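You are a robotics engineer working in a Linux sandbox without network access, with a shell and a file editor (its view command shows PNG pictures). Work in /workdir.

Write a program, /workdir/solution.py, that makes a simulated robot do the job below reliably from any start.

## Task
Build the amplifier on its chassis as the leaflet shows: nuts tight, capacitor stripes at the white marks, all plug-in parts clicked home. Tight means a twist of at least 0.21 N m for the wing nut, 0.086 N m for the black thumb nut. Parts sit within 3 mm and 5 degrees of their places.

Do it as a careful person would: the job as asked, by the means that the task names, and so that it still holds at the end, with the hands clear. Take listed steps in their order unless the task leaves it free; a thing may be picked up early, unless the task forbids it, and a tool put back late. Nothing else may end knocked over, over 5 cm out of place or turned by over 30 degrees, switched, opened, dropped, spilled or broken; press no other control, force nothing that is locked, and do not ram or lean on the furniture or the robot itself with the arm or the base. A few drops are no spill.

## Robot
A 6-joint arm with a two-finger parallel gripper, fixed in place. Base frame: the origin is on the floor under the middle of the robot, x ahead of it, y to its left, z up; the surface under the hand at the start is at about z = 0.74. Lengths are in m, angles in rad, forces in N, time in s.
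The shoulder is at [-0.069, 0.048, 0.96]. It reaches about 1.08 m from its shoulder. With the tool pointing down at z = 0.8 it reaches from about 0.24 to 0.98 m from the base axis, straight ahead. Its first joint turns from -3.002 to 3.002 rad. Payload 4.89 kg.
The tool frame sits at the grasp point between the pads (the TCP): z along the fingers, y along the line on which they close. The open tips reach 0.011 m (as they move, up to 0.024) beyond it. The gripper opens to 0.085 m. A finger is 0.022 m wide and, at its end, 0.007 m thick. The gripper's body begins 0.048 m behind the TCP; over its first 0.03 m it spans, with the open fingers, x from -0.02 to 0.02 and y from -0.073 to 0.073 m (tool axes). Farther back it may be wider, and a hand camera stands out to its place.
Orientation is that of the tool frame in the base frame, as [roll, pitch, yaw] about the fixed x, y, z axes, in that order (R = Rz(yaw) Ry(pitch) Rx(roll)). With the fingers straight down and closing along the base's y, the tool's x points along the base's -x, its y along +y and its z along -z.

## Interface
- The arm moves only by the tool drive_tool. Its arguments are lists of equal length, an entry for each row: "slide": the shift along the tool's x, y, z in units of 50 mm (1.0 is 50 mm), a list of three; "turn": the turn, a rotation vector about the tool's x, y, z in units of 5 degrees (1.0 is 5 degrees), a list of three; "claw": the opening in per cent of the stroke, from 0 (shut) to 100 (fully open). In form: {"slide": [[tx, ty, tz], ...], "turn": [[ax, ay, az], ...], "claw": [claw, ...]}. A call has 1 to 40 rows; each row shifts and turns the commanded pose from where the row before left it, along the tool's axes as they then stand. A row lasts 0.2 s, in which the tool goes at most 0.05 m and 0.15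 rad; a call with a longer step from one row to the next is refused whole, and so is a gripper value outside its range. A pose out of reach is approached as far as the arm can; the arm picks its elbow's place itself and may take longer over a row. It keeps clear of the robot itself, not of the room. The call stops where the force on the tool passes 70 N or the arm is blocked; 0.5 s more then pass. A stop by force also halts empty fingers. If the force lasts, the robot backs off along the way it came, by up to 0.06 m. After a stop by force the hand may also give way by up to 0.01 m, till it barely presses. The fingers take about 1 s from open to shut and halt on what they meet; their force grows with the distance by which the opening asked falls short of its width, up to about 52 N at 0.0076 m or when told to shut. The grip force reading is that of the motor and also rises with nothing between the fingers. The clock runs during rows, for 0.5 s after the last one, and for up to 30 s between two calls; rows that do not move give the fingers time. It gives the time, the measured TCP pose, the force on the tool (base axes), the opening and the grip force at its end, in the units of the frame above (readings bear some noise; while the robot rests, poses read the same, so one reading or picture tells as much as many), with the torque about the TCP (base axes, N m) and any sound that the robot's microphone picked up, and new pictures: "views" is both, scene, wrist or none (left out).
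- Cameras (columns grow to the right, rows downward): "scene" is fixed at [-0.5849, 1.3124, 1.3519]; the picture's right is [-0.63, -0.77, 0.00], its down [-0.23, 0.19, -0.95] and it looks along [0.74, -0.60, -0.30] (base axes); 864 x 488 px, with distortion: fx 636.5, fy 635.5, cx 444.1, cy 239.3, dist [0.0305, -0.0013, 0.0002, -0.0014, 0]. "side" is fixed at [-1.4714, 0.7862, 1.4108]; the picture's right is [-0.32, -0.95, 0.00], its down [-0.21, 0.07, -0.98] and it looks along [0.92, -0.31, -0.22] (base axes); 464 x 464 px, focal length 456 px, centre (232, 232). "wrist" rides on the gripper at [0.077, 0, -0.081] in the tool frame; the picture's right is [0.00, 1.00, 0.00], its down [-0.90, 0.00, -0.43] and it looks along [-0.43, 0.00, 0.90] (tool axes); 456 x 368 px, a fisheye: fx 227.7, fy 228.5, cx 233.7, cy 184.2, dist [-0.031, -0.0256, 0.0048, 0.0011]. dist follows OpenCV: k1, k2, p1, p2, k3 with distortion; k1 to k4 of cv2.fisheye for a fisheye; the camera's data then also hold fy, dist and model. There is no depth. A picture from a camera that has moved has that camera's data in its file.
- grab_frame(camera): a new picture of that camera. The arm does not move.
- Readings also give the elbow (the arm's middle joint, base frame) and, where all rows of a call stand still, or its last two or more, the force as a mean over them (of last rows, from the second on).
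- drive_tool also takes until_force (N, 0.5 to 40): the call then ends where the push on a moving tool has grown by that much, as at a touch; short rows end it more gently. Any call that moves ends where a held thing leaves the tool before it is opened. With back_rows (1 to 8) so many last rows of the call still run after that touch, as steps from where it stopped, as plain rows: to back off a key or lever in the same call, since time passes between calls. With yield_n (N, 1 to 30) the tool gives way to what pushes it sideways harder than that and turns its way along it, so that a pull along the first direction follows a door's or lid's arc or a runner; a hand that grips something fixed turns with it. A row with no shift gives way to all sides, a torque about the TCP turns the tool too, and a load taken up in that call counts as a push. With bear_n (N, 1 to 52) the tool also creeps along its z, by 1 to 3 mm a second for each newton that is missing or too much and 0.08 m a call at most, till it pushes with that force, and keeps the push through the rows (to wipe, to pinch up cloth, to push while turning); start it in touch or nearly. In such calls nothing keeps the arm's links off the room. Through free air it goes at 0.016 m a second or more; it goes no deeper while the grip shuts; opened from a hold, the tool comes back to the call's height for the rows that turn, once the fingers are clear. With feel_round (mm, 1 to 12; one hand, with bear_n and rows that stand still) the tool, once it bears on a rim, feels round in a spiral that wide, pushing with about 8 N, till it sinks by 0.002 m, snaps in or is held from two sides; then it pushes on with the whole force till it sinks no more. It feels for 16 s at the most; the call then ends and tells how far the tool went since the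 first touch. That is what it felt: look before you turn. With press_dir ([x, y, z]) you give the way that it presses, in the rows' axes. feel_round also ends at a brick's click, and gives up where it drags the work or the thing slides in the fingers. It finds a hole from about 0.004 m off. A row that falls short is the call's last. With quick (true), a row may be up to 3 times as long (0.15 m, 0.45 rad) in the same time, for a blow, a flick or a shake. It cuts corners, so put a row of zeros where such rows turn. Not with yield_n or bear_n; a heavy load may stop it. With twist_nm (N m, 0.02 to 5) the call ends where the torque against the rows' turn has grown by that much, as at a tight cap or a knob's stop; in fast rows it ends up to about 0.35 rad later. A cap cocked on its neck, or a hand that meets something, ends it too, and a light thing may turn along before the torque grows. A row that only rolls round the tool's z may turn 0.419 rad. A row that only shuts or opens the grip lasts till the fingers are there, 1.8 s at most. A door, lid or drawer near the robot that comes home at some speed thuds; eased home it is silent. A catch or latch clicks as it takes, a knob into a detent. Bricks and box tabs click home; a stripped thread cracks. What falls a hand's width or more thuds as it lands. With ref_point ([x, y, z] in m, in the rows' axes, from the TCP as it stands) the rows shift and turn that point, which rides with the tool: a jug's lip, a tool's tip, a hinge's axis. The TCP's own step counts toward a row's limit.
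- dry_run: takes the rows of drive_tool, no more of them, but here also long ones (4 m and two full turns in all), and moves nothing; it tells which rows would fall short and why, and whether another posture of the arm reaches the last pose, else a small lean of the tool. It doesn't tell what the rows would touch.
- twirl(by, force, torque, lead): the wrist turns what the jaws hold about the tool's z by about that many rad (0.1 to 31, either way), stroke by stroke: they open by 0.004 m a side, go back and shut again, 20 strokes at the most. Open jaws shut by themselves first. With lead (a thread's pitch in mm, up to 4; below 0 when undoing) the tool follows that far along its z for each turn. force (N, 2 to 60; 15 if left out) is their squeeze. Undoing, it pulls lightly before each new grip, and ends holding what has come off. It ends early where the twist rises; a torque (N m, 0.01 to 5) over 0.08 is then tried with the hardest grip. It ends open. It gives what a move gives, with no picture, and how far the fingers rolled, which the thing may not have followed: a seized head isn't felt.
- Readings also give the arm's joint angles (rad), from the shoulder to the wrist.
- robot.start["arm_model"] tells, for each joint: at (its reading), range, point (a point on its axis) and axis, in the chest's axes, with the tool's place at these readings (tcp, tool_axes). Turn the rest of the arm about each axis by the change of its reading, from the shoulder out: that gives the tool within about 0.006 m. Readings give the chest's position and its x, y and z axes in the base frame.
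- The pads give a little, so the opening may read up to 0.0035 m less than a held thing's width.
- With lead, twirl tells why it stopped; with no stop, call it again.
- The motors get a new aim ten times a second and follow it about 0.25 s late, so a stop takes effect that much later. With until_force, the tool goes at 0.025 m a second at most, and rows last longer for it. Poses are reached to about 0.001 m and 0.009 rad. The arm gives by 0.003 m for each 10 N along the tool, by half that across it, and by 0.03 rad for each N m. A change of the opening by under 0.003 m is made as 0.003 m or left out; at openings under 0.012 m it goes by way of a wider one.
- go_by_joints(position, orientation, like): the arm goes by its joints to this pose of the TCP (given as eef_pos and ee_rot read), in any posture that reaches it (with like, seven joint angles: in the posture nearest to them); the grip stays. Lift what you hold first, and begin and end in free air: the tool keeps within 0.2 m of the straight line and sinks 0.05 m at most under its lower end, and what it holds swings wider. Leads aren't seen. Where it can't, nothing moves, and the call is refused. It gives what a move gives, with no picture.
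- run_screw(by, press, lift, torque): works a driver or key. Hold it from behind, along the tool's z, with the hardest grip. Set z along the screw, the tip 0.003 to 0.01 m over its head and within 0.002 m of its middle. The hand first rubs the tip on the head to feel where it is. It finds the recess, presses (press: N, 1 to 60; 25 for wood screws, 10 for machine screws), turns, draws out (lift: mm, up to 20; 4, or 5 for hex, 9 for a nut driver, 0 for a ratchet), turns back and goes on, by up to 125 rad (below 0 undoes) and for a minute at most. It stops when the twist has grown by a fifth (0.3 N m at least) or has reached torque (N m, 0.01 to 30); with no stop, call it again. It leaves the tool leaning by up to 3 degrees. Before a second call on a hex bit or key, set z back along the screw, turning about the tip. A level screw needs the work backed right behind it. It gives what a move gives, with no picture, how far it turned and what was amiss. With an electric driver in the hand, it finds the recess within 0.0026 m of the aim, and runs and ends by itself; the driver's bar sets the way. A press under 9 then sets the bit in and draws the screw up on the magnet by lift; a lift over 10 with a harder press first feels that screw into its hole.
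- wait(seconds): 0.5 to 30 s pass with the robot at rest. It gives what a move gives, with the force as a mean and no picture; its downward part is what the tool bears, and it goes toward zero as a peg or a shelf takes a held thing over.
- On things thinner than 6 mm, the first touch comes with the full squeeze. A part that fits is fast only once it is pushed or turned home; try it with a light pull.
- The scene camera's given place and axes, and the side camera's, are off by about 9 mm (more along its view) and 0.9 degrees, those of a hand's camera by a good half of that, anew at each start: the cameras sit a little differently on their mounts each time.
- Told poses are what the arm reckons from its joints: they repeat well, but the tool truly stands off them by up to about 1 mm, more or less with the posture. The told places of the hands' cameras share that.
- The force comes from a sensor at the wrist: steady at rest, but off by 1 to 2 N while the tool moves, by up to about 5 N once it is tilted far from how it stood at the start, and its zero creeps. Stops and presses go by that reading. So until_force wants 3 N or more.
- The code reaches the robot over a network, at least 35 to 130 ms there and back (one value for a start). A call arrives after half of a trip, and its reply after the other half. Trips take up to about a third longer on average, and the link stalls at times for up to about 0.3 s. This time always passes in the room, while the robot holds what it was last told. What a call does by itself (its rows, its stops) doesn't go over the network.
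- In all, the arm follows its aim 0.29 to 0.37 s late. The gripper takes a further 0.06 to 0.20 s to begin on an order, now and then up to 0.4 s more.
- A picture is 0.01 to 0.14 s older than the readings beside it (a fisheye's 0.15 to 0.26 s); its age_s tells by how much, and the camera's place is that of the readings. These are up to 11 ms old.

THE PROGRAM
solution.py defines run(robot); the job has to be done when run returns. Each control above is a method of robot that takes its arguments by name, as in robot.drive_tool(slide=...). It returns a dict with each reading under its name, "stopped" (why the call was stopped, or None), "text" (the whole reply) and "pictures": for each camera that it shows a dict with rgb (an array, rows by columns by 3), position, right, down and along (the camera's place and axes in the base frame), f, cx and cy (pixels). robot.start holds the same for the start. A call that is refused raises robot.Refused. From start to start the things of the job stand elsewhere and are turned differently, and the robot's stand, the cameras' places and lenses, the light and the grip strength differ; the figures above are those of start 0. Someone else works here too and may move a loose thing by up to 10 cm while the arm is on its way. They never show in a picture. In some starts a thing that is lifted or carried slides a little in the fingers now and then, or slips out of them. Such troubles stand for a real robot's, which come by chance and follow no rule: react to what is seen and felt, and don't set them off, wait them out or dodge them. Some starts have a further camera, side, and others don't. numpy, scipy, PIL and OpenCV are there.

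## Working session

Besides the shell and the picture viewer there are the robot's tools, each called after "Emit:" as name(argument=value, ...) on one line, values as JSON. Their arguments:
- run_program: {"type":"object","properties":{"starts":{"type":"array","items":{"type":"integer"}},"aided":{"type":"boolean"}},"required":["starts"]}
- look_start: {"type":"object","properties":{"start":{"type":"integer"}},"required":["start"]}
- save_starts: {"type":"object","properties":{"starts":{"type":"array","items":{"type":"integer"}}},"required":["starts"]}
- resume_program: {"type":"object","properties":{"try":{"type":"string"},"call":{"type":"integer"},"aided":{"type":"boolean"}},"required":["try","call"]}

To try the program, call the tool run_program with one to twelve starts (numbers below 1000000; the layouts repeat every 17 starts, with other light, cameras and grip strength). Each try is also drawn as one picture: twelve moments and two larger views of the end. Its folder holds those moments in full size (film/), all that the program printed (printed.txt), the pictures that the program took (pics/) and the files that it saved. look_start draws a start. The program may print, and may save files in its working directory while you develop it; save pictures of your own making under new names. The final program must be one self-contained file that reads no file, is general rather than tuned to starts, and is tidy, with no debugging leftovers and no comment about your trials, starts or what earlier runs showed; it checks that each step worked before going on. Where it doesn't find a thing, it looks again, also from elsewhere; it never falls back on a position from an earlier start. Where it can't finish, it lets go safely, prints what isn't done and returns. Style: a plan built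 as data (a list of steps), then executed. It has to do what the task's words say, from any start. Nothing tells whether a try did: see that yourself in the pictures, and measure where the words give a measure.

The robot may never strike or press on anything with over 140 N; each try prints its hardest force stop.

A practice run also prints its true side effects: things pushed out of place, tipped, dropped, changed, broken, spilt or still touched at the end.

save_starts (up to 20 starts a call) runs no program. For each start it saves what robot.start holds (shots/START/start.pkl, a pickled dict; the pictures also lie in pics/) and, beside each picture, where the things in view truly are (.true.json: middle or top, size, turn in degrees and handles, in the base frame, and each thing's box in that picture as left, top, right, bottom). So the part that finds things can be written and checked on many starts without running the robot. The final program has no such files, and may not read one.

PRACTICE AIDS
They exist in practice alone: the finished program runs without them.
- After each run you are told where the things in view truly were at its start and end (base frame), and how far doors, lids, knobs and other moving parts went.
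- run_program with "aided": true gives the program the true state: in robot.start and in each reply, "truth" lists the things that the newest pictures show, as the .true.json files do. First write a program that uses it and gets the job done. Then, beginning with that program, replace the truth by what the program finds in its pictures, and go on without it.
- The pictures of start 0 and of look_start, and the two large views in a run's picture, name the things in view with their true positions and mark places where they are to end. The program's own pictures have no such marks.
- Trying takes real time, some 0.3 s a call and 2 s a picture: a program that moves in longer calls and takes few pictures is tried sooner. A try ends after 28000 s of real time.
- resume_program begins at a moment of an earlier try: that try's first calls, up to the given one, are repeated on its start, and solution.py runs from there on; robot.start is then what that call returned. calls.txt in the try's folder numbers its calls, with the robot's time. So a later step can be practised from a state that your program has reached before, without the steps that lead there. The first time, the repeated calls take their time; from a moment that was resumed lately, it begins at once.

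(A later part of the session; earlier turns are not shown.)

View /workdir/runs/002_start3/pics/000_scene.png

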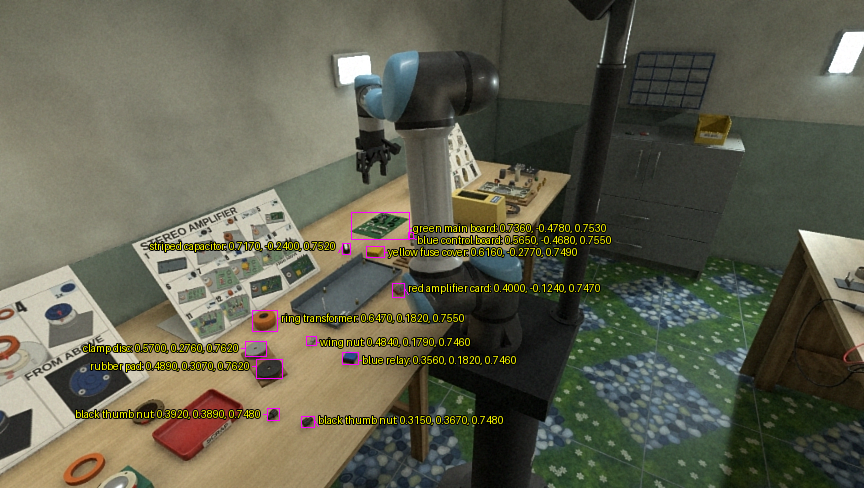

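```bash
cd /workdir; python3 -c "
import cv2, numpy as np
for s in (0,):
    a=cv2.imread(f'shots/{s}/pics/000_scene.png')[170:400,170:600]
    cv2.imwrite('pics/t.png',cv2.resize(a,None,fx=4,fy=4,interpolation=cv2.INTER_CUBIC))
"; grep -l -i "chassis\|leaflet\|cradle\|rest" shots/*/pics/*.true.json; cat shots/11/pics/000_wrist.true.json
```

```text
shots/11/pics/000_scene.true.json
shots/11/pics/000_side.true.json
shots/11/pics/000_wrist.true.json
{"time_s": 0.0, "things": [{"name": "rubber pad", "centre": [0.23, 0.688, 0.762], "size": [0.056, 0.056, 0.004], "yaw": -33.0, "tilt": 0, "foot_top_z": [0.76, 0.764], "box": [272, 150, 305, 182]}, {"name": "ring transformer", "centre": [0.35, 0.393, 0.755], "size": [0.058, 0.058, 0.03], "yaw": -19.0, "tilt": 0, "foot_top_z": [0.74, 0.77], "box": [122, 207, 152, 234]}, {"name": "clamp disc", "centre": [0.277, 0.76, 0.762], "size": [0.048, 0.048, 0.004], "yaw": -33.0, "tilt": 0, "foot_top_z": [0.76, 0.764], "box": [311, 179, 335, 203]}, {"name": "green main board", "centre": [0.885, 0.45, 0.753], "size": [0.21, 0.14, 0.026], "yaw": 165.0, "tilt": 0, "foot_top_z": [0.74, 0.766], "box": [173, 322, 220, 340]}, {"name": "wing nut", "centre": [0.299, 0.626, 0.748], "size": [0.032, 0.012, 0.016], "yaw": -40.0, "tilt": 0, "foot_top_z": [0.74, 0.756], "box": [245, 193, 259, 206]}, {"name": "black thumb nut", "centre": [0.106, 0.68, 0.748], "size": [0.016, 0.016, 0.02], "yaw": 133.0, "tilt": 90, "foot_top_z": [0.74, 0.756], "box": [278, 87, 294, 101]}, {"name": "black thumb nut", "centre": [0.199, 0.796, 0.748], "size": [0.016, 0.016, 0.02], "yaw": -76.0, "tilt": 90, "foot_top_z": [0.74, 0.756], "box": [337, 144, 349, 154]}, {"name": "yellow fuse cover", "centre": [0.768, 0.024, 0.749], "size": [0.045, 0.045, 0.019], "yaw": -132.0, "tilt":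 0, "foot_top_z": [0.74, 0.759]}, {"name": "blue relay", "centre": [0.228, 0.584, 0.746], "size": [0.029, 0.013, 0.027], "yaw": 36.0, "tilt": 90, "foot_top_z": [0.74, 0.753], "box": [216, 151, 239, 174]}, {"name": "striped capacitor", "centre": [0.673, 0.021, 0.752], "size": [0.025, 0.025, 0.04], "yaw": -141.0, "tilt": 90, "foot_top_z": [0.74, 0.765]}, {"name": "striped capacitor", "centre": [0.752, 0.264, 0.752], "size": [0.025, 0.025, 0.04], "yaw": 137.0, "tilt": 90, "foot_top_z": [0.74, 0.765], "box": [129, 310, 144, 323]}, {"name": "red amplifier card", "centre": [0.865, 0.136, 0.747], "size": [0.015, 0.05, 0.044], "yaw": -42.0, "tilt": 90, "foot_top_z": [0.74, 0.755]}, {"name": "red amplifier card", "centre": [0.806, 0.259, 0.747], "size": [0.015, 0.05, 0.044], "yaw": 0.0, "tilt": 90, "foot_top_z": [0.74, 0.755], "box": [132, 318, 148, 329]}, {"name": "blue control board", "centre": [0.437, 0.18, 0.755], "size": [0.08, 0.03, 0.031], "yaw": 98.0, "tilt": 0, "foot_top_z": [0.74, 0.771], "box": [65, 234, 91, 252]}, {"name": "disc rest", "centre": [0.253, 0.724, 0.75], "size": [0.06, 0.14, 0.02], "yaw": -33.0, "tilt": 0, "foot_top_z": [0.74, 0.76], "box": [265, 141, 338, 206]}, {"name": "scrap tray", "centre": [0.095, 0.83, 0.751], "size": [0.13, 0.105, 0.022], "yaw": -45.0, "tilt": 0, "foot_top_z": [0.74, 0.762], "box": [317, 43, 404, 145]}]}
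```

View /workdir/pics/t.png

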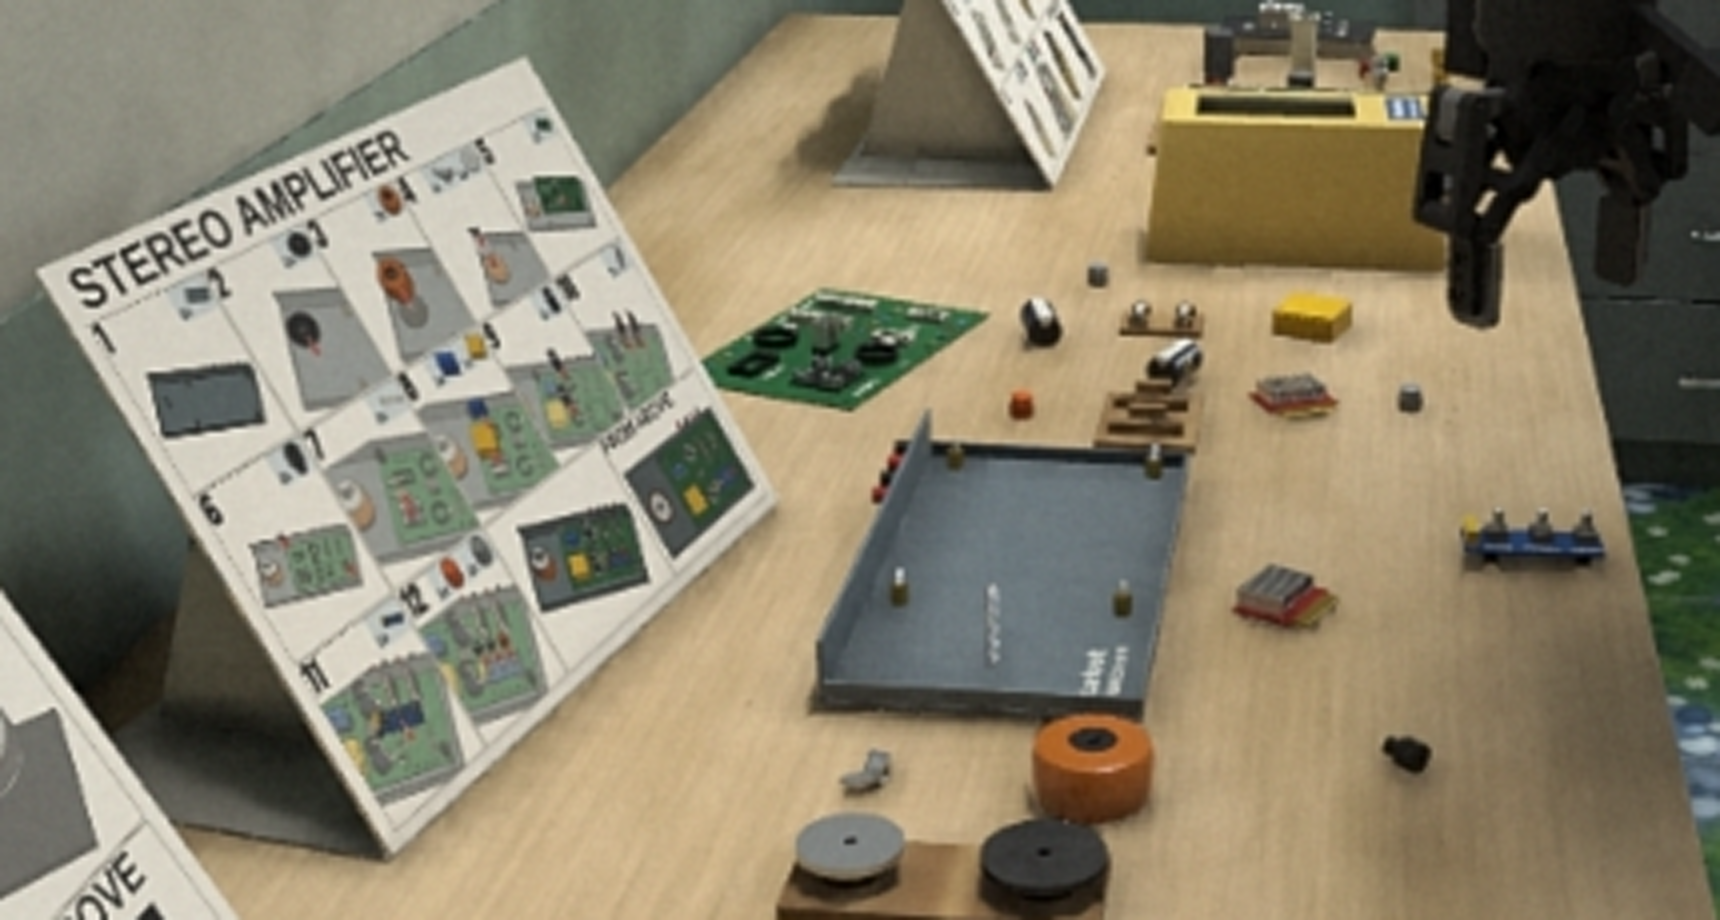

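```bash
mkdir -p /workdir/dev; cd /workdir; cat > dev/geo.py <<'EOF'
import numpy as np, cv2, pickle, json
from scipy.spatial.transform import Rotation as Rot
class Cam:
    def __init__(s,p):
        s.rgb=p.get('rgb'); s.pos=np.array(p['position'],float)
        R=np.array([p['right'],p['down'],p['along']],float).T
        u,_,vt=np.linalg.svd(R); s.R=u@vt
        s.f=p['f']; s.fy=p.get('fy',p['f']); s.cx=p['cx']; s.cy=p['cy']
        s.dist=np.array(p.get('dist',[0]*5),float); s.fish=p.get('model')=='fisheye'
        s.K=np.array([[s.f,0,s.cx],[0,s.fy,s.cy],[0,0,1]])
    def proj(s,P):
        P=np.asarray(P,float); q=(P-s.pos)@s.R
        if s.fish:
            r=np.hypot(q[...,0],q[...,1]); th=np.arctan2(r,q[...,2]); t2=th*th; k=s.dist
            d=th*(1+t2*(k[0]+t2*(k[1]+t2*(k[2]+t2*k[3]))))/np.maximum(r,1e-9)
            return np.stack([s.cx+s.f*q[...,0]*d,s.cy+s.fy*q[...,1]*d],-1)
        x=q[...,0]/q[...,2]; y=q[...,1]/q[...,2]; r2=x*x+y*y; k=s.dist
        g=1+k[0]*r2+k[1]*r2*r2+k[4]*r2**3
        return np.stack([s.cx+s.f*(x*g+2*k[2]*x*y+k[3]*(r2+2*x*x)),s.cy+s.fy*(y*g+k[2]*(r2+2*y*y)+2*k[3]*x*y)],-1)
    def ray(s,uv):
        uv=np.asarray(uv,float)
        if s.fish:
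            x=(uv[...,0]-s.cx)/s.f; y=(uv[...,1]-s.cy)/s.fy; d=np.hypot(x,y); th=d.copy(); k=s.dist
            for _ in range(12):
                t2=th*th; th=d/(1+t2*(k[0]+t2*(k[1]+t2*(k[2]+t2*k[3]))))
            a=np.sin(th)/np.maximum(d,1e-9)
            q=np.stack([x*a,y*a,np.cos(th)],-1)
        else:
            n=cv2.undistortPoints(uv.reshape(-1,1,2),s.K,s.dist).reshape(uv.shape)
            q=np.concatenate([n,np.ones(n.shape[:-1]+(1,))],-1); q/=np.linalg.norm(q,axis=-1,keepdims=True)
        return q@s.R.T
    def hit(s,uv,z):
        d=s.ray(uv); return s.pos+d*((z-s.pos[2])/d[...,2])[...,None]
EOF
python3 -c "
import sys; sys.path.insert(0,'dev')
from geo import *
d=pickle.load(open('shots/0/start.pkl','rb')); c=Cam(d['pictures']['scene'])
a,b=c.hit([[267,384],[364,294]],.74); print(a,b,np.linalg.norm(a-b))
u=(b-a)/np.linalg.norm(b-a)
for p,q in (([180,237],a),([302,184],b)):
    r=c.ray(p); t=((q-c.pos)@u)/(r@u); print(c.pos+t*r)
print(c.hit([[374,347],[455,349],[467,283],[394,281]],.74))
"

```

```text
[0.43228312 0.90284826 0.74      ] [0.68763094 0.53022929 0.74      ] 0.4517160732353279
[0.55481406 0.9868161  1.01215837]
[0.81269203 0.61593098 1.01199278]
[[0.43057944 0.66919372 0.74      ]
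 [0.31713068 0.54516646 0.74      ]
 [0.58057582 0.28118318 0.74      ]
 [0.71356111 0.42071802 0.74      ]]
```

```bash
cd /workdir; cat > dev/mot.py <<'EOF'
import numpy as np, pickle, os
from scipy.spatial.transform import Rotation as Rot
from geo import Cam
def rpy(a): return Rot.from_euler('xyz',a).as_matrix()
def rv(v): return Rot.from_rotvec(v).as_matrix()
def Rz(a): return rv([0,0,a])
DOWN=np.diag([-1.,1,-1])
def down(yaw,tilt=0.):
    return Rz(yaw)@DOWN@rv([0,tilt,0])
class Arm:
    def __init__(s,robot):
        s.r=robot; s.take(robot.start); s.claw=100*s.gap/0.085; s.claw=min(100,s.claw); s.n=0
    def take(s,o):
        s.o=o; s.p=np.array(o['eef_pos']); s.R=rpy(o['ee_rot']); s.gap=o['finger_gap']; s.F=np.array(o['ft_force']); return o
    def rows(s,way,step=0.045,ang=0.14):
        p,R=s.p,s.R; S=[];T=[]
        for q,Q in way:
            w=Rot.from_matrix(R.T@Q).as_rotvec(); d=np.array(q)-p
            n=max(1,int(np.ceil(max(np.linalg.norm(d)/step,np.linalg.norm(w)/ang))))
            for i in range(n):
                S.append((R.T@d/n/0.05).tolist()); T.append((np.degrees(w/n)/5).tolist()); R=R@rv(w/n)
            p=np.array(q)
        return S,T
    def go(s,p,R=None,claw=None,step=0.045,ang=0.14,hold=0,views='none',**kw):
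        if claw is not None: s.claw=claw
        S,T=s.rows([(p,s.R if R is None else R)],step,ang)
        S+=[[0,0,0]]*hold; T+=[[0,0,0]]*hold
        for i in range(0,len(S),40):
            o=s.take(s.r.drive_tool(slide=S[i:i+40],turn=T[i:i+40],claw=[s.claw]*len(S[i:i+40]),views=views,**kw))
            if o['stopped']: print('stopped',o['stopped']); break
        return o
    def snap(s,name,cam='wrist'):
        o=s.r.grab_frame(camera=cam); pic=o['pictures'][cam]
        pickle.dump(dict(pic=pic,p=s.p,R=s.R,truth=o.get('truth')),open(f'{name}.pkl','wb')); return Cam(pic)
EOF
cat > solution.py <<'EOF'
import sys,os; sys.path.insert(0,'/workdir/dev')
from mot import *
def run(robot):
    print(os.getcwd(), [k for k in dir(robot) if k[0]!='_'])
    print(robot.start.get('truth'))
    a=Arm(robot)
    o=np.array([0.432,0.903,0.74]); u=np.array([0.566,-0.825,0]); v=np.array([0.395,0.271,0.878]); n=np.cross(u,v)
    print(n)
    yaw=np.arctan2(-n[1],-n[0])
    R=down(yaw,-np.radians(42)); print(R)
    C=np.array([0.077,0,-0.081])
    first=True
    for j,vv in enumerate([0.225,0.135,0.05]):
        for i in (range(5) if j%2==0 else range(4,-1,-1)):
            c=o+u*(0.05+0.088*i)+v*(vv-0.02)+n*0.14
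            p=c-R@C
            if first: a.go(p+n*0.1,R,claw=100); first=False
            r=a.go(p,R,hold=2)
            print(r['text']); print(p,a.p)
            a.snap(f'leaf{j}{i}')
    a.go(a.p+n*0.1)
EOF
```

```text
(no output)
```

Emit:
run_program(starts=[0], aided=true)

```text
start 0: the program ran to its end; ended at 31 s after 32 calls; force stops 0; side effects: none; picture: runs/003_start0/film.png
truly, at the start (base frame, m): rubber pad middle [0.188, 0.711, 0.762], turned -45.0 degrees; ring transformer middle [0.245, 0.638, 0.755], turned -162.0 degrees; clamp disc middle [0.249, 0.772, 0.762], turned -45.0 degrees; green main board middle [0.842, 0.391, 0.753], turned -62.0 degrees; wing nut middle [0.322, 0.713, 0.746], turned 117.0 degrees; black thumb nut middle [0.174, 0.502, 0.748], turned 6.0 degrees; black thumb nut middle [0.165, 0.828, 0.748], turned 57.0 degrees; yellow fuse cover middle [0.662, 0.101, 0.749], turned 117.0 degrees; blue relay middle [0.267, 0.927, 0.746], turned -96.0 degrees; striped capacitor middle [0.643, 0.248, 0.752], turned 25.0 degrees; striped capacitor middle [0.765, 0.268, 0.752], turned -144.0 degrees; red amplifier card middle [0.336, 0.428, 0.747], turned 20.0 degrees; red amplifier card middle [0.557, 0.215, 0.747], turned -19.0 degrees; blue control board middle [0.298, 0.273, 0.755], turned -132.0 degrees; grey ribbed knob middle [0.838, 0.158, 0.748], turned 65.0 degrees; grey ribbed knob middle [0.508, 0.158, 0.748], turned -86.0 degrees
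truly, at the end (base frame, m): rubber pad middle [0.188, 0.711, 0.762], turned -45.0 degrees; ring transformer middle [0.245, 0.638, 0.755], turned -162.0 degrees; clamp disc middle [0.249, 0.772, 0.762], turned -45.0 degrees; green main board middle [0.842, 0.391, 0.753], turned -62.0 degrees; wing nut middle [0.322, 0.713, 0.746], turned 117.0 degrees; black thumb nut middle [0.174, 0.502, 0.748], turned 6.0 degrees; black thumb nut middle [0.165, 0.828, 0.748], turned 57.0 degrees; yellow fuse cover middle [0.662, 0.101, 0.749], turned 117.0 degrees; blue relay middle [0.267, 0.927, 0.746], turned -96.0 degrees; striped capacitor middle [0.643, 0.248, 0.752], turned 25.0 degrees; striped capacitor middle [0.765, 0.268, 0.752], turned -144.0 degrees; red amplifier card middle [0.336, 0.428, 0.747], turned 20.0 degrees; red amplifier card middle [0.557, 0.215, 0.747], turned -19.0 degrees; blue control board middle [0.298, 0.273, 0.755], turned -132.0 degrees; grey ribbed knob middle [0.508, 0.158, 0.748], turned -86.0 degrees; orange ribbed knob middle [0.656, 0.368, 0.748], turned -120.0 degrees
 -1.8, 0.5]
mean force: [-0.15, -1.88, 0.02]
torque: [0.13, 0.07, 0.15]
finger_gap: 0.0851
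gripper_force: 0.1
joint angles: [1.07, 1.143, 0.0, 0.941, 2.756, 1.874, 0.361]
elbow: [0.2401, 0.3421, 1.1362]
joints allow a turn about the tool's z of: [2.618, -3.316]
chest position: [0.0001, 0.0002, 0.9598]
chest axes: [[1.0, 0.0, 0.0], [0.0, 1.0, 0.0], [0.0, 0.0, 1.0]]
[0.46261887 0.86334107 0.82476487] [0.4628 0.8625 0.8249]
clock: 23.9
eef_pos: [0.5127, 0.7909, 0.8251]
ee_rot: [3.14, 0.738, -2.536]
ft_force: [-0.1, -1.4, -0.5]
mean force: [-0.21, -2.06, -0.21]
torque: [0.1, -0.06, 0.1]
finger_gap: 0.0851
gripper_force: 0.1
joint angles: [0.967, 1.04, 0.0, 1.178, 2.923, 1.808, 0.272]
elbow: [0.2631, 0.3049, 1.1748]
joints allow a turn about the tool's z of: [2.793, -3.316]
chest position: [0.0001, 0.0002, 0.9598]
chest axes: [[1.0, -0.0001, 0.0], [0.0001, 1.0, 0.0], [0.0, 0.0, 1.0]]
[0.51242687 0.79074107 0.82476487] [0.5127 0.7909 0.8251]
clock: 25.6
eef_pos: [0.5624, 0.7185, 0.825]
ee_rot: [-3.14, 0.73, -2.543]
ft_force: [0.3, -1.9, 0.5]
mean force: [0.36, -1.99, 0.1]
torque: [0.11, 0.05, 0.15]
finger_gap: 0.0851
gripper_force: 0.1
joint angles: [0.855, 0.963, 0.0, 1.342, 3.018, 1.742, 0.192]
elbow: [0.284, 0.268, 1.2032]
joints allow a turn about the tool's z of: [2.793, -3.142]
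chest position: [0.0001, 0.0002, 0.9598]
chest axes: [[1.0, -0.0001, 0.0], [0.0001, 1.0, 0.0], [0.0, 0.0, 1.0]]
[0.56223487 0.71814107 0.82476487] [0.5624 0.7185 0.825 ]
clock: 27.5
eef_pos: [0.6121, 0.645, 0.8251]
ee_rot: [-3.14, 0.735, -2.536]
ft_force: [0.1, -1.4, 0.2]
mean force: [-0.04, -1.97, 0.37]
torque: [0.08, 0.02, 0.1]
finger_gap: 0.0851
gripper_force: 0.0
joint angles: [0.73, 0.908, 0.0, 1.47, 3.108, 1.656, 0.093]
elbow: [0.3049, 0.228, 1.221]
joints allow a turn about the tool's z of: [2.967, -3.142]
chest position: [0.0001, 0.0002, 0.9598]
chest axes: [[1.0, 0.0, 0.0], [0.0, 1.0, 0.0], [0.0, 0.0, 1.0]]
[0.61204287 0.64554107 0.82476487] [0.6121 0.645  0.8251]
clock: 29.2
eef_pos: [0.6617, 0.5736, 0.8243]
ee_rot: [-3.14, 0.735, -2.536]
ft_force: [0.3, -1.1, -0.3]
mean force: [0.39, -1.52, 0.16]
torque: [0.07, 0.0, 0.1]
finger_gap: 0.0851
gripper_force: 0.1
joint angles: [0.599, 0.874, 0.0, 1.55, 3.159, 1.567, -0.005]
elbow: [0.326, 0.19, 1.232]
joints allow a turn about the tool's z of: [2.967, -2.967]
chest position: [0.0001, 0.0002, 0.9598]
chest axes: [[1.0, -0.0001, 0.0], [0.0001, 1.0, 0.0], [0.0, 0.0, 1.0]]
[0.66185087 0.57294107 0.82476487] [0.6617 0.5736 0.8243]
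```

```bash
cd /workdir; ls runs/003_start0 runs/003_start0/*/ | head -80; head -c 1500 runs/003_start0/printed.txt; ls
```

```text
runs/003_start0:
calls.txt
film
film.png
leaf00.pkl
leaf01.pkl
leaf02.pkl
leaf03.pkl
leaf04.pkl
leaf10.pkl
leaf11.pkl
leaf12.pkl
leaf13.pkl
leaf14.pkl
leaf20.pkl
leaf21.pkl
leaf22.pkl
leaf23.pkl
leaf24.pkl
pics
printed.txt
solution.py

runs/003_start0/film/:
00_0s.png
01_5s.png
02_5s.png
03_10s.png
04_15s.png
05_15s.png
06_20s.png
07_20s.png
08_26s.png
09_31s.png
10_31s.png
11_31s.png

runs/003_start0/pics/:
000_scene.json
000_scene.png
000_side.json
000_side.png
000_wrist.json
000_wrist.png
003_wrist.json
003_wrist.png
006_wrist.json
006_wrist.png
008_wrist.json
008_wrist.png
010_wrist.json
010_wrist.png
013_wrist.json
013_wrist.png
015_wrist.json
015_wrist.png
018_wrist.json
018_wrist.png
020_wrist.json
020_wrist.png
022_wrist.json
022_wrist.png
025_wrist.json
025_wrist.png
027_wrist.json
027_wrist.png
029_wrist.json
029_wrist.png
032_wrist.json
032_wrist.png
034_wrist.json
034_wrist.png
036_wrist.json
036_wrist.png
/workdir/runs/003_start0 ['Refused', 'start']
[{'name': 'rubber pad', 'centre': [0.188, 0.711, 0.762], 'size': [0.056, 0.056, 0.004], 'yaw': -45.0, 'tilt': 0, 'foot_top_z': [0.76, 0.764]}, {'name': 'ring transformer', 'centre': [0.245, 0.638, 0.755], 'size': [0.058, 0.058, 0.03], 'yaw': -162.0, 'tilt': 0, 'foot_top_z': [0.74, 0.77]}, {'name': 'clamp disc', 'centre': [0.249, 0.772, 0.762], 'size': [0.048, 0.048, 0.004], 'yaw': -45.0, 'tilt': 0, 'foot_top_z': [0.76, 0.764]}, {'name': 'green main board', 'centre': [0.842, 0.391, 0.753], 'size': [0.21, 0.14, 0.026], 'yaw': -62.0, 'tilt': 0, 'foot_top_z': [0.74, 0.766]}, {'name': 'wing nut', 'centre': [0.322, 0.713, 0.746], 'size': [0.032, 0.012, 0.016], 'yaw': 117.0, 'tilt': 90,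 'foot_top_z': [0.74, 0.752]}, {'name': 'black thumb nut', 'centre': [0.174, 0.502, 0.748], 'size': [0.016, 0.016, 0.02], 'yaw': 6.0, 'tilt': 90, 'foot_top_z': [0.74, 0.756]}, {'name': 'black thumb nut', 'centre': [0.165, 0.828, 0.748], 'size': [0.016, 0.016, 0.02], 'yaw': 57.0, 'tilt': 90, 'foot_top_z': [0.74, 0.756]}, {'name': 'yellow fuse cover', 'centre': [0.662, 0.101, 0.749], 'size': [0.045, 0.045, 0.019], 'yaw': 117.0, 'tilt': 0, 'foot_top_z': [0.74, 0.759]}, {'name': 'blue relay', 'centre': [0.267, 0.927, 0.746], 'size': [0.029, 0.013, 0.027], 'yaw': -96.0, 'tilt': 90, 'foot_top_z': [0.74, 0.753]}, {'name': 'striped capacitor', 'centre': [0.643, 0.248, 0.752], 'size': [0.025, 0.025, 0.04], 'yaw': 25.0, 'tilt': 90, 'foot_top_z': [0.74, 0.765]}, {'nadev
pics
runs
shots
solution.py
start0
```

```bash
cd /workdir; cat > dev/leaf.py <<'EOF'
import sys; sys.path.insert(0,'/workdir/dev')
from geo import *
o=np.array([0.432,0.903,0.74]); u=np.array([0.566,-0.825,0]); v=np.array([0.395,0.271,0.878])
for j,vv in enumerate([0.225,0.135,0.05]):
    T=[]
    for i in range(5):
        c=Cam(pickle.load(open(f'runs/003_start0/leaf{j}{i}.pkl','rb'))['pic'])
        g=np.linspace(-.06,.06,600); X,Y=np.meshgrid(g,-g)
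        P=o+u*(0.05+0.088*i+X)[...,None]+v*(vv+Y)[...,None]
        m=c.proj(P).astype(np.float32)
        T.append(cv2.remap(c.rgb[...,::-1].copy(),m[...,0],m[...,1],cv2.INTER_CUBIC))
    T.append(T[0]*0)
    cv2.imwrite(f'pics/leaf{j}.png',np.vstack([np.hstack(T[:3]),np.hstack(T[3:])]))
EOF
python3 dev/leaf.py
```

```text
(no output)
```

View /workdir/pics/leaf0.png

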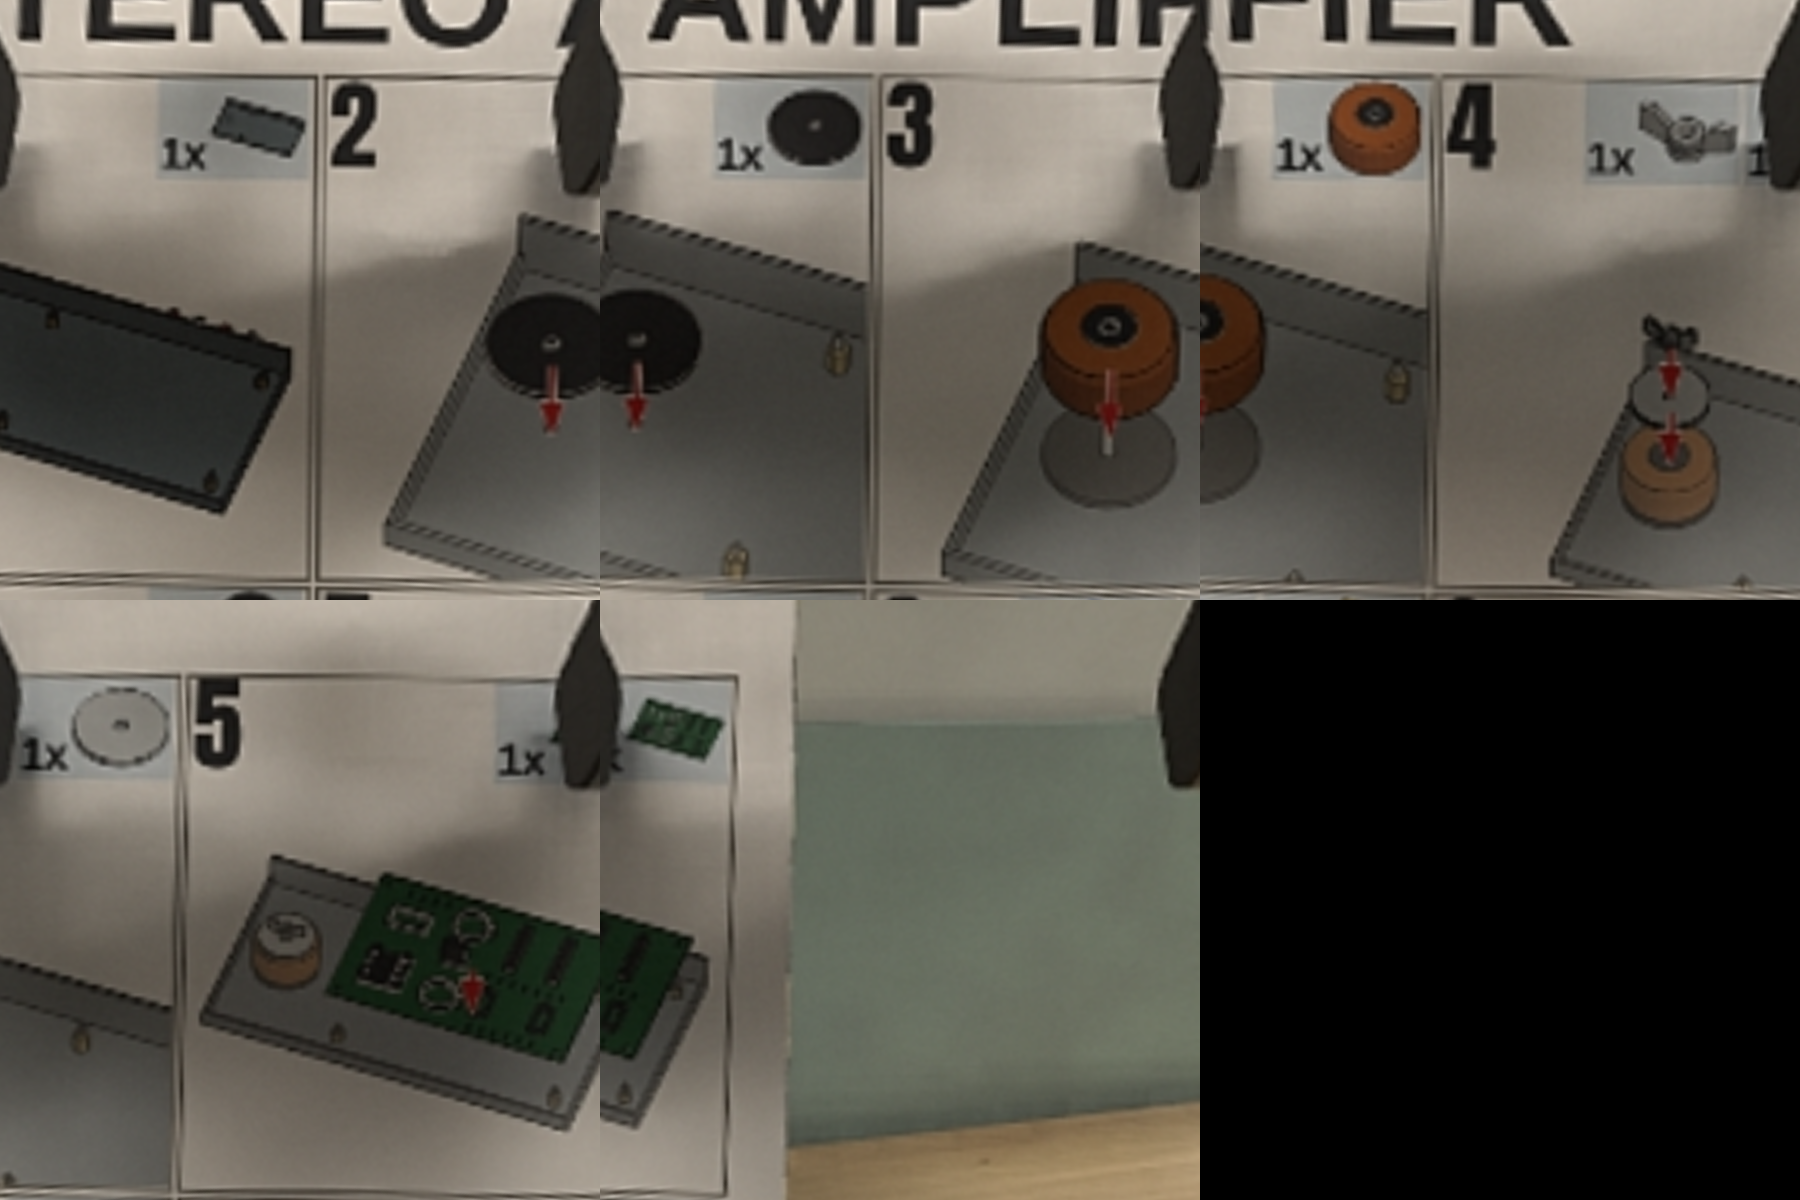

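View /workdir/pics/leaf1.png

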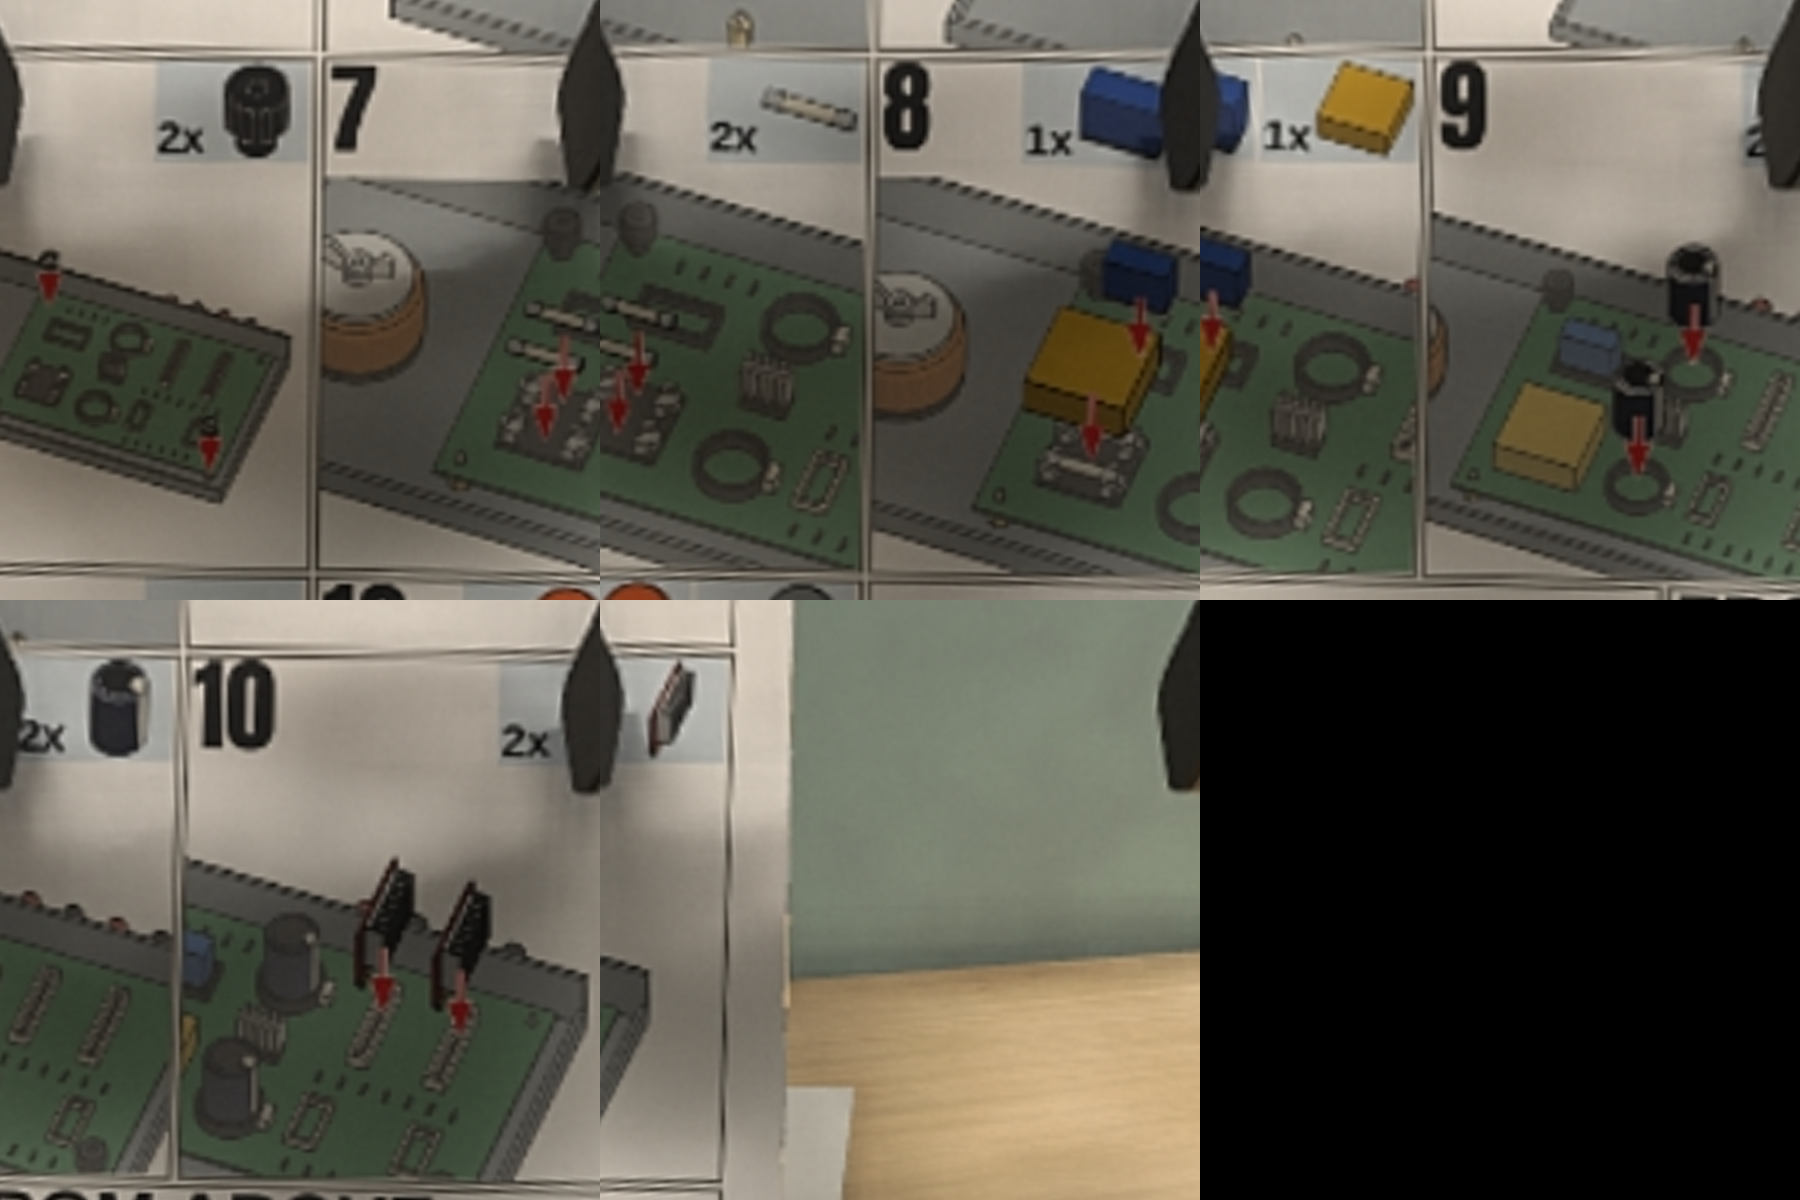

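View /workdir/pics/leaf2.png

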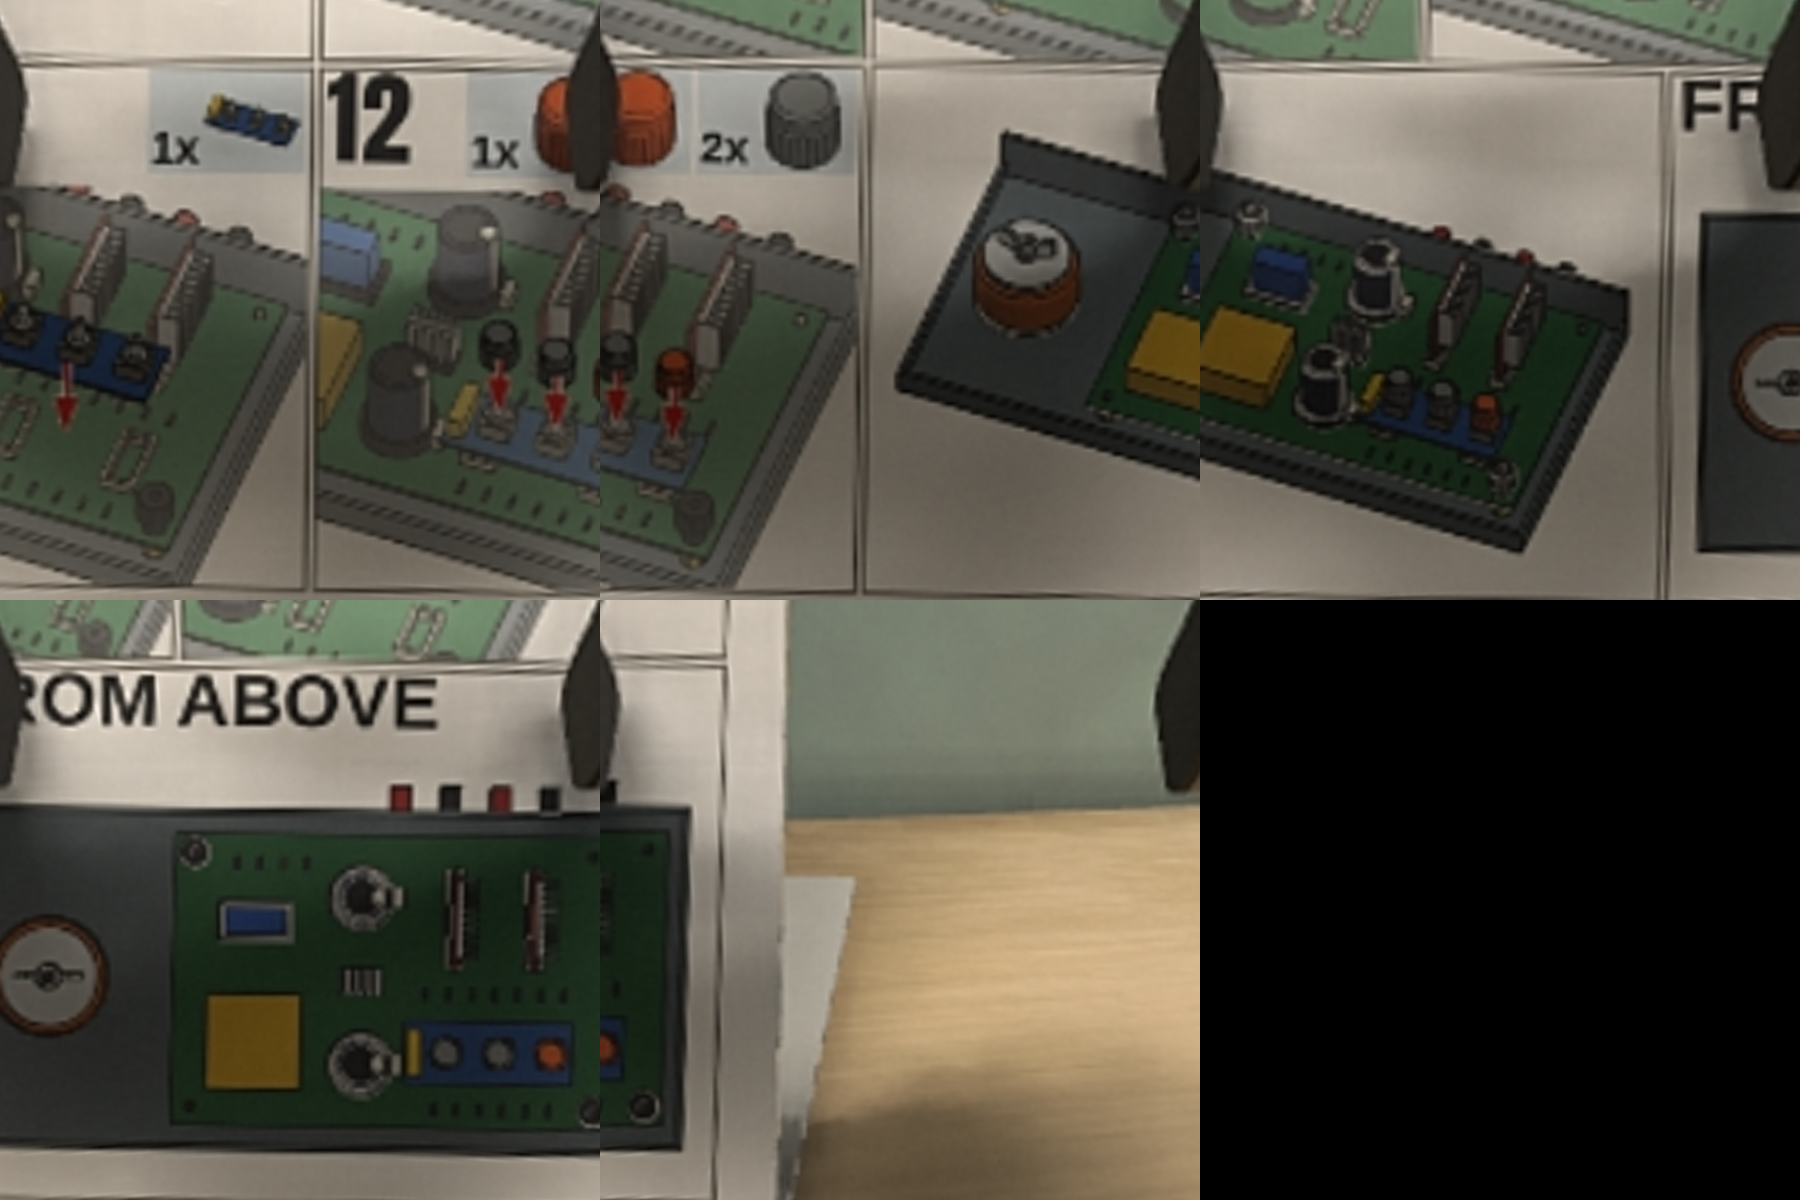

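```bash
cd /workdir
python3 -c "
import sys; sys.path.insert(0,'dev')
from geo import *
d=pickle.load(open('shots/0/start.pkl','rb')); c=Cam(d['pictures']['scene'])
print(c.hit([[170+1145/4,170+420/4],[170+1160/4,170+325/4],[170+995/4,170+660/4],[170+1095/4,170+795/4]],.74))
"
cat > solution.py <<'EOF'
import sys,os; sys.path.insert(0,'/workdir/dev')
from mot import *
C=np.array([0.077,0,-0.081])
def run(robot):
    a=Arm(robot)
    T=dict(pad=[.188,.711,.764],disc=[.249,.772,.764],wing=[.322,.713,.752],relay=[.267,.927,.753],nut2=[.165,.828,.756],ring=[.245,.638,.77],nut1=[.174,.502,.756],card1=[.336,.428,.755],ctrl=[.298,.273,.771],
      knob=[.508,.158,.756],card2=[.557,.215,.755],cover=[.662,.101,.759],fuse=[.745,.185,.76],cap1=[.643,.248,.765],cap2=[.765,.268,.765],rack=[.61,.285,.765],oknob=[.656,.368,.756])
    for k,t in T.items():
        t=np.array(t); az=np.arctan2(t[1],t[0])
        for i,dy in enumerate([0,-1.5,1.5,2.7] if k!='relay' else [0,-1.2,1.2]):
            R=down(az+dy,-0.0)
            p=t+[0,0,0.03]-R@[0.025,0,0]
            if k in('cap1','rack','card2','oknob','fuse'): p[2]=max(p[2],.79)
            if i==0: a.go(p+[0,0,.06],R,claw=100)
            a.go(p,R,hold=2)
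            a.snap(f'{k}_{i}')
        a.go(a.p+[0,0,.06],down(az+1))
EOF
```

```text
[[0.64346189 0.26471859 0.74      ]
 [0.79003657 0.12545356 0.74      ]
 [0.41629126 0.56378051 0.74      ]
 [0.26825364 0.6150521  0.74      ]]
```

Emit:
run_program(starts=[0], aided=true)

```text
start 0: the program ran to its end; ended at 325 s after 168 calls; force stops 0; side effects: none; picture: runs/004_start0/film.png
truly, at the start (base frame, m): rubber pad middle [0.188, 0.711, 0.762], turned -45.0 degrees; ring transformer middle [0.245, 0.638, 0.755], turned -162.0 degrees; clamp disc middle [0.249, 0.772, 0.762], turned -45.0 degrees; green main board middle [0.842, 0.391, 0.753], turned -62.0 degrees; wing nut middle [0.322, 0.713, 0.746], turned 117.0 degrees; black thumb nut middle [0.174, 0.502, 0.748], turned 6.0 degrees; black thumb nut middle [0.165, 0.828, 0.748], turned 57.0 degrees; yellow fuse cover middle [0.662, 0.101, 0.749], turned 117.0 degrees; blue relay middle [0.267, 0.927, 0.746], turned -96.0 degrees; striped capacitor middle [0.643, 0.248, 0.752], turned 25.0 degrees; striped capacitor middle [0.765, 0.268, 0.752], turned -144.0 degrees; red amplifier card middle [0.336, 0.428, 0.747], turned 20.0 degrees; red amplifier card middle [0.557, 0.215, 0.747], turned -19.0 degrees; blue control board middle [0.298, 0.273, 0.755], turned -132.0 degrees; grey ribbed knob middle [0.838, 0.158, 0.748], turned 65.0 degrees; grey ribbed knob middle [0.508, 0.158, 0.748], turned -86.0 degrees
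truly, at the end (base frame, m): rubber pad middle [0.188, 0.711, 0.762], turned -45.0 degrees; ring transformer middle [0.245, 0.638, 0.755], turned -162.0 degrees; clamp disc middle [0.249, 0.772, 0.762], turned -45.0 degrees; green main board middle [0.842, 0.391, 0.753], turned -62.0 degrees; wing nut middle [0.322, 0.713, 0.746], turned 117.0 degrees; black thumb nut middle [0.174, 0.502, 0.748], turned 6.0 degrees; black thumb nut middle [0.165, 0.828, 0.748], turned 57.0 degrees; white ceramic fuse middle [0.72, 0.173, 0.753], turned -44.0 degrees; white ceramic fuse middle [0.742, 0.196, 0.753], turned -44.0 degrees; yellow fuse cover middle [0.662, 0.101, 0.749], turned 117.0 degrees; blue relay middle [0.267, 0.927, 0.746], turned -96.0 degrees; striped capacitor middle [0.643, 0.248, 0.752], turned 25.0 degrees; striped capacitor middle [0.765, 0.268, 0.752], turned -144.0 degrees; red amplifier card middle [0.336, 0.428, 0.747], turned 20.0 degrees; red amplifier card middle [0.557, 0.215, 0.747], turned -19.0 degrees; blue control board middle [0.298, 0.273, 0.755], turned -132.0 degrees
```

```bash
cd /workdir; cat > dev/view.py <<'EOF'
import sys; sys.path.insert(0,'/workdir/dev')
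from geo import *
def load(f):
    d=pickle.load(open(f,'rb')); c=Cam(d['pic']); c.p=d['p']; c.Rt=d['R']; c.truth=d.get('truth'); c.d=d; return c
def zoom(c,P,half=0.04,n=400,gamma=1.0):
    "virtual pinhole view towards P, world-up up"
    P=np.array(P,float); z=P-c.pos; z/=np.linalg.norm(z); x=c.R[:,0]-z*(c.R[:,0]@z); x/=np.linalg.norm(x); y=np.cross(z,x)
    g=np.linspace(-half,half,n); X,Y=np.meshgrid(g,g)
    m=c.proj(P-X[...,None]*x-Y[...,None]*y).astype(np.float32)
    im=cv2.remap(c.rgb[...,::-1].copy(),m[...,0],m[...,1],cv2.INTER_CUBIC)
    return (255*(im/255.)**gamma).astype(np.uint8)
def grid(T,k):
    T=list(T)
    while len(T)%k: T.append(T[0]*0)
    return np.vstack([np.hstack(T[i:i+k]) for i in range(0,len(T),k)])
EOF
cat > dev/v1.py <<'EOF'
from view import *
import os
T=dict(pad=[.188,.711,.76],disc=[.249,.772,.76],wing=[.322,.713,.746],relay=[.267,.927,.746],nut2=[.165,.828,.748],ring=[.245,.638,.755],nut1=[.174,.502,.748],card1=[.336,.428,.747],ctrl=[.298,.273,.755],
      knob=[.508,.158,.748],card2=[.557,.215,.747],cover=[.662,.101,.749],fuse=[.731,.185,.75],cap1=[.643,.248,.752],cap2=[.765,.268,.752],rack=[.61,.285,.75],oknob=[.656,.368,.748])
def sheet(name,L):
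    I=[]
    for k,h in L:
        for i in range(4):
            f=f'/workdir/runs/004_start0/{k}_{i}.pkl'
            I.append(zoom(load(f),T[k],h,380,0.7) if os.path.exists(f) else I[0]*0)
    cv2.imwrite(f'/workdir/pics/{name}.png',grid(I,4))
sheet('a',[('wing',.025),('nut1',.02),('relay',.028),('cap2',.032)])
sheet('b',[('card1',.042),('ctrl',.052),('fuse',.042),('rack',.07)])
sheet('c',[('pad',.045),('ring',.045),('cover',.04),('oknob',.018)])
EOF
cd dev; python3 v1.py
```

```text
(no output)
```

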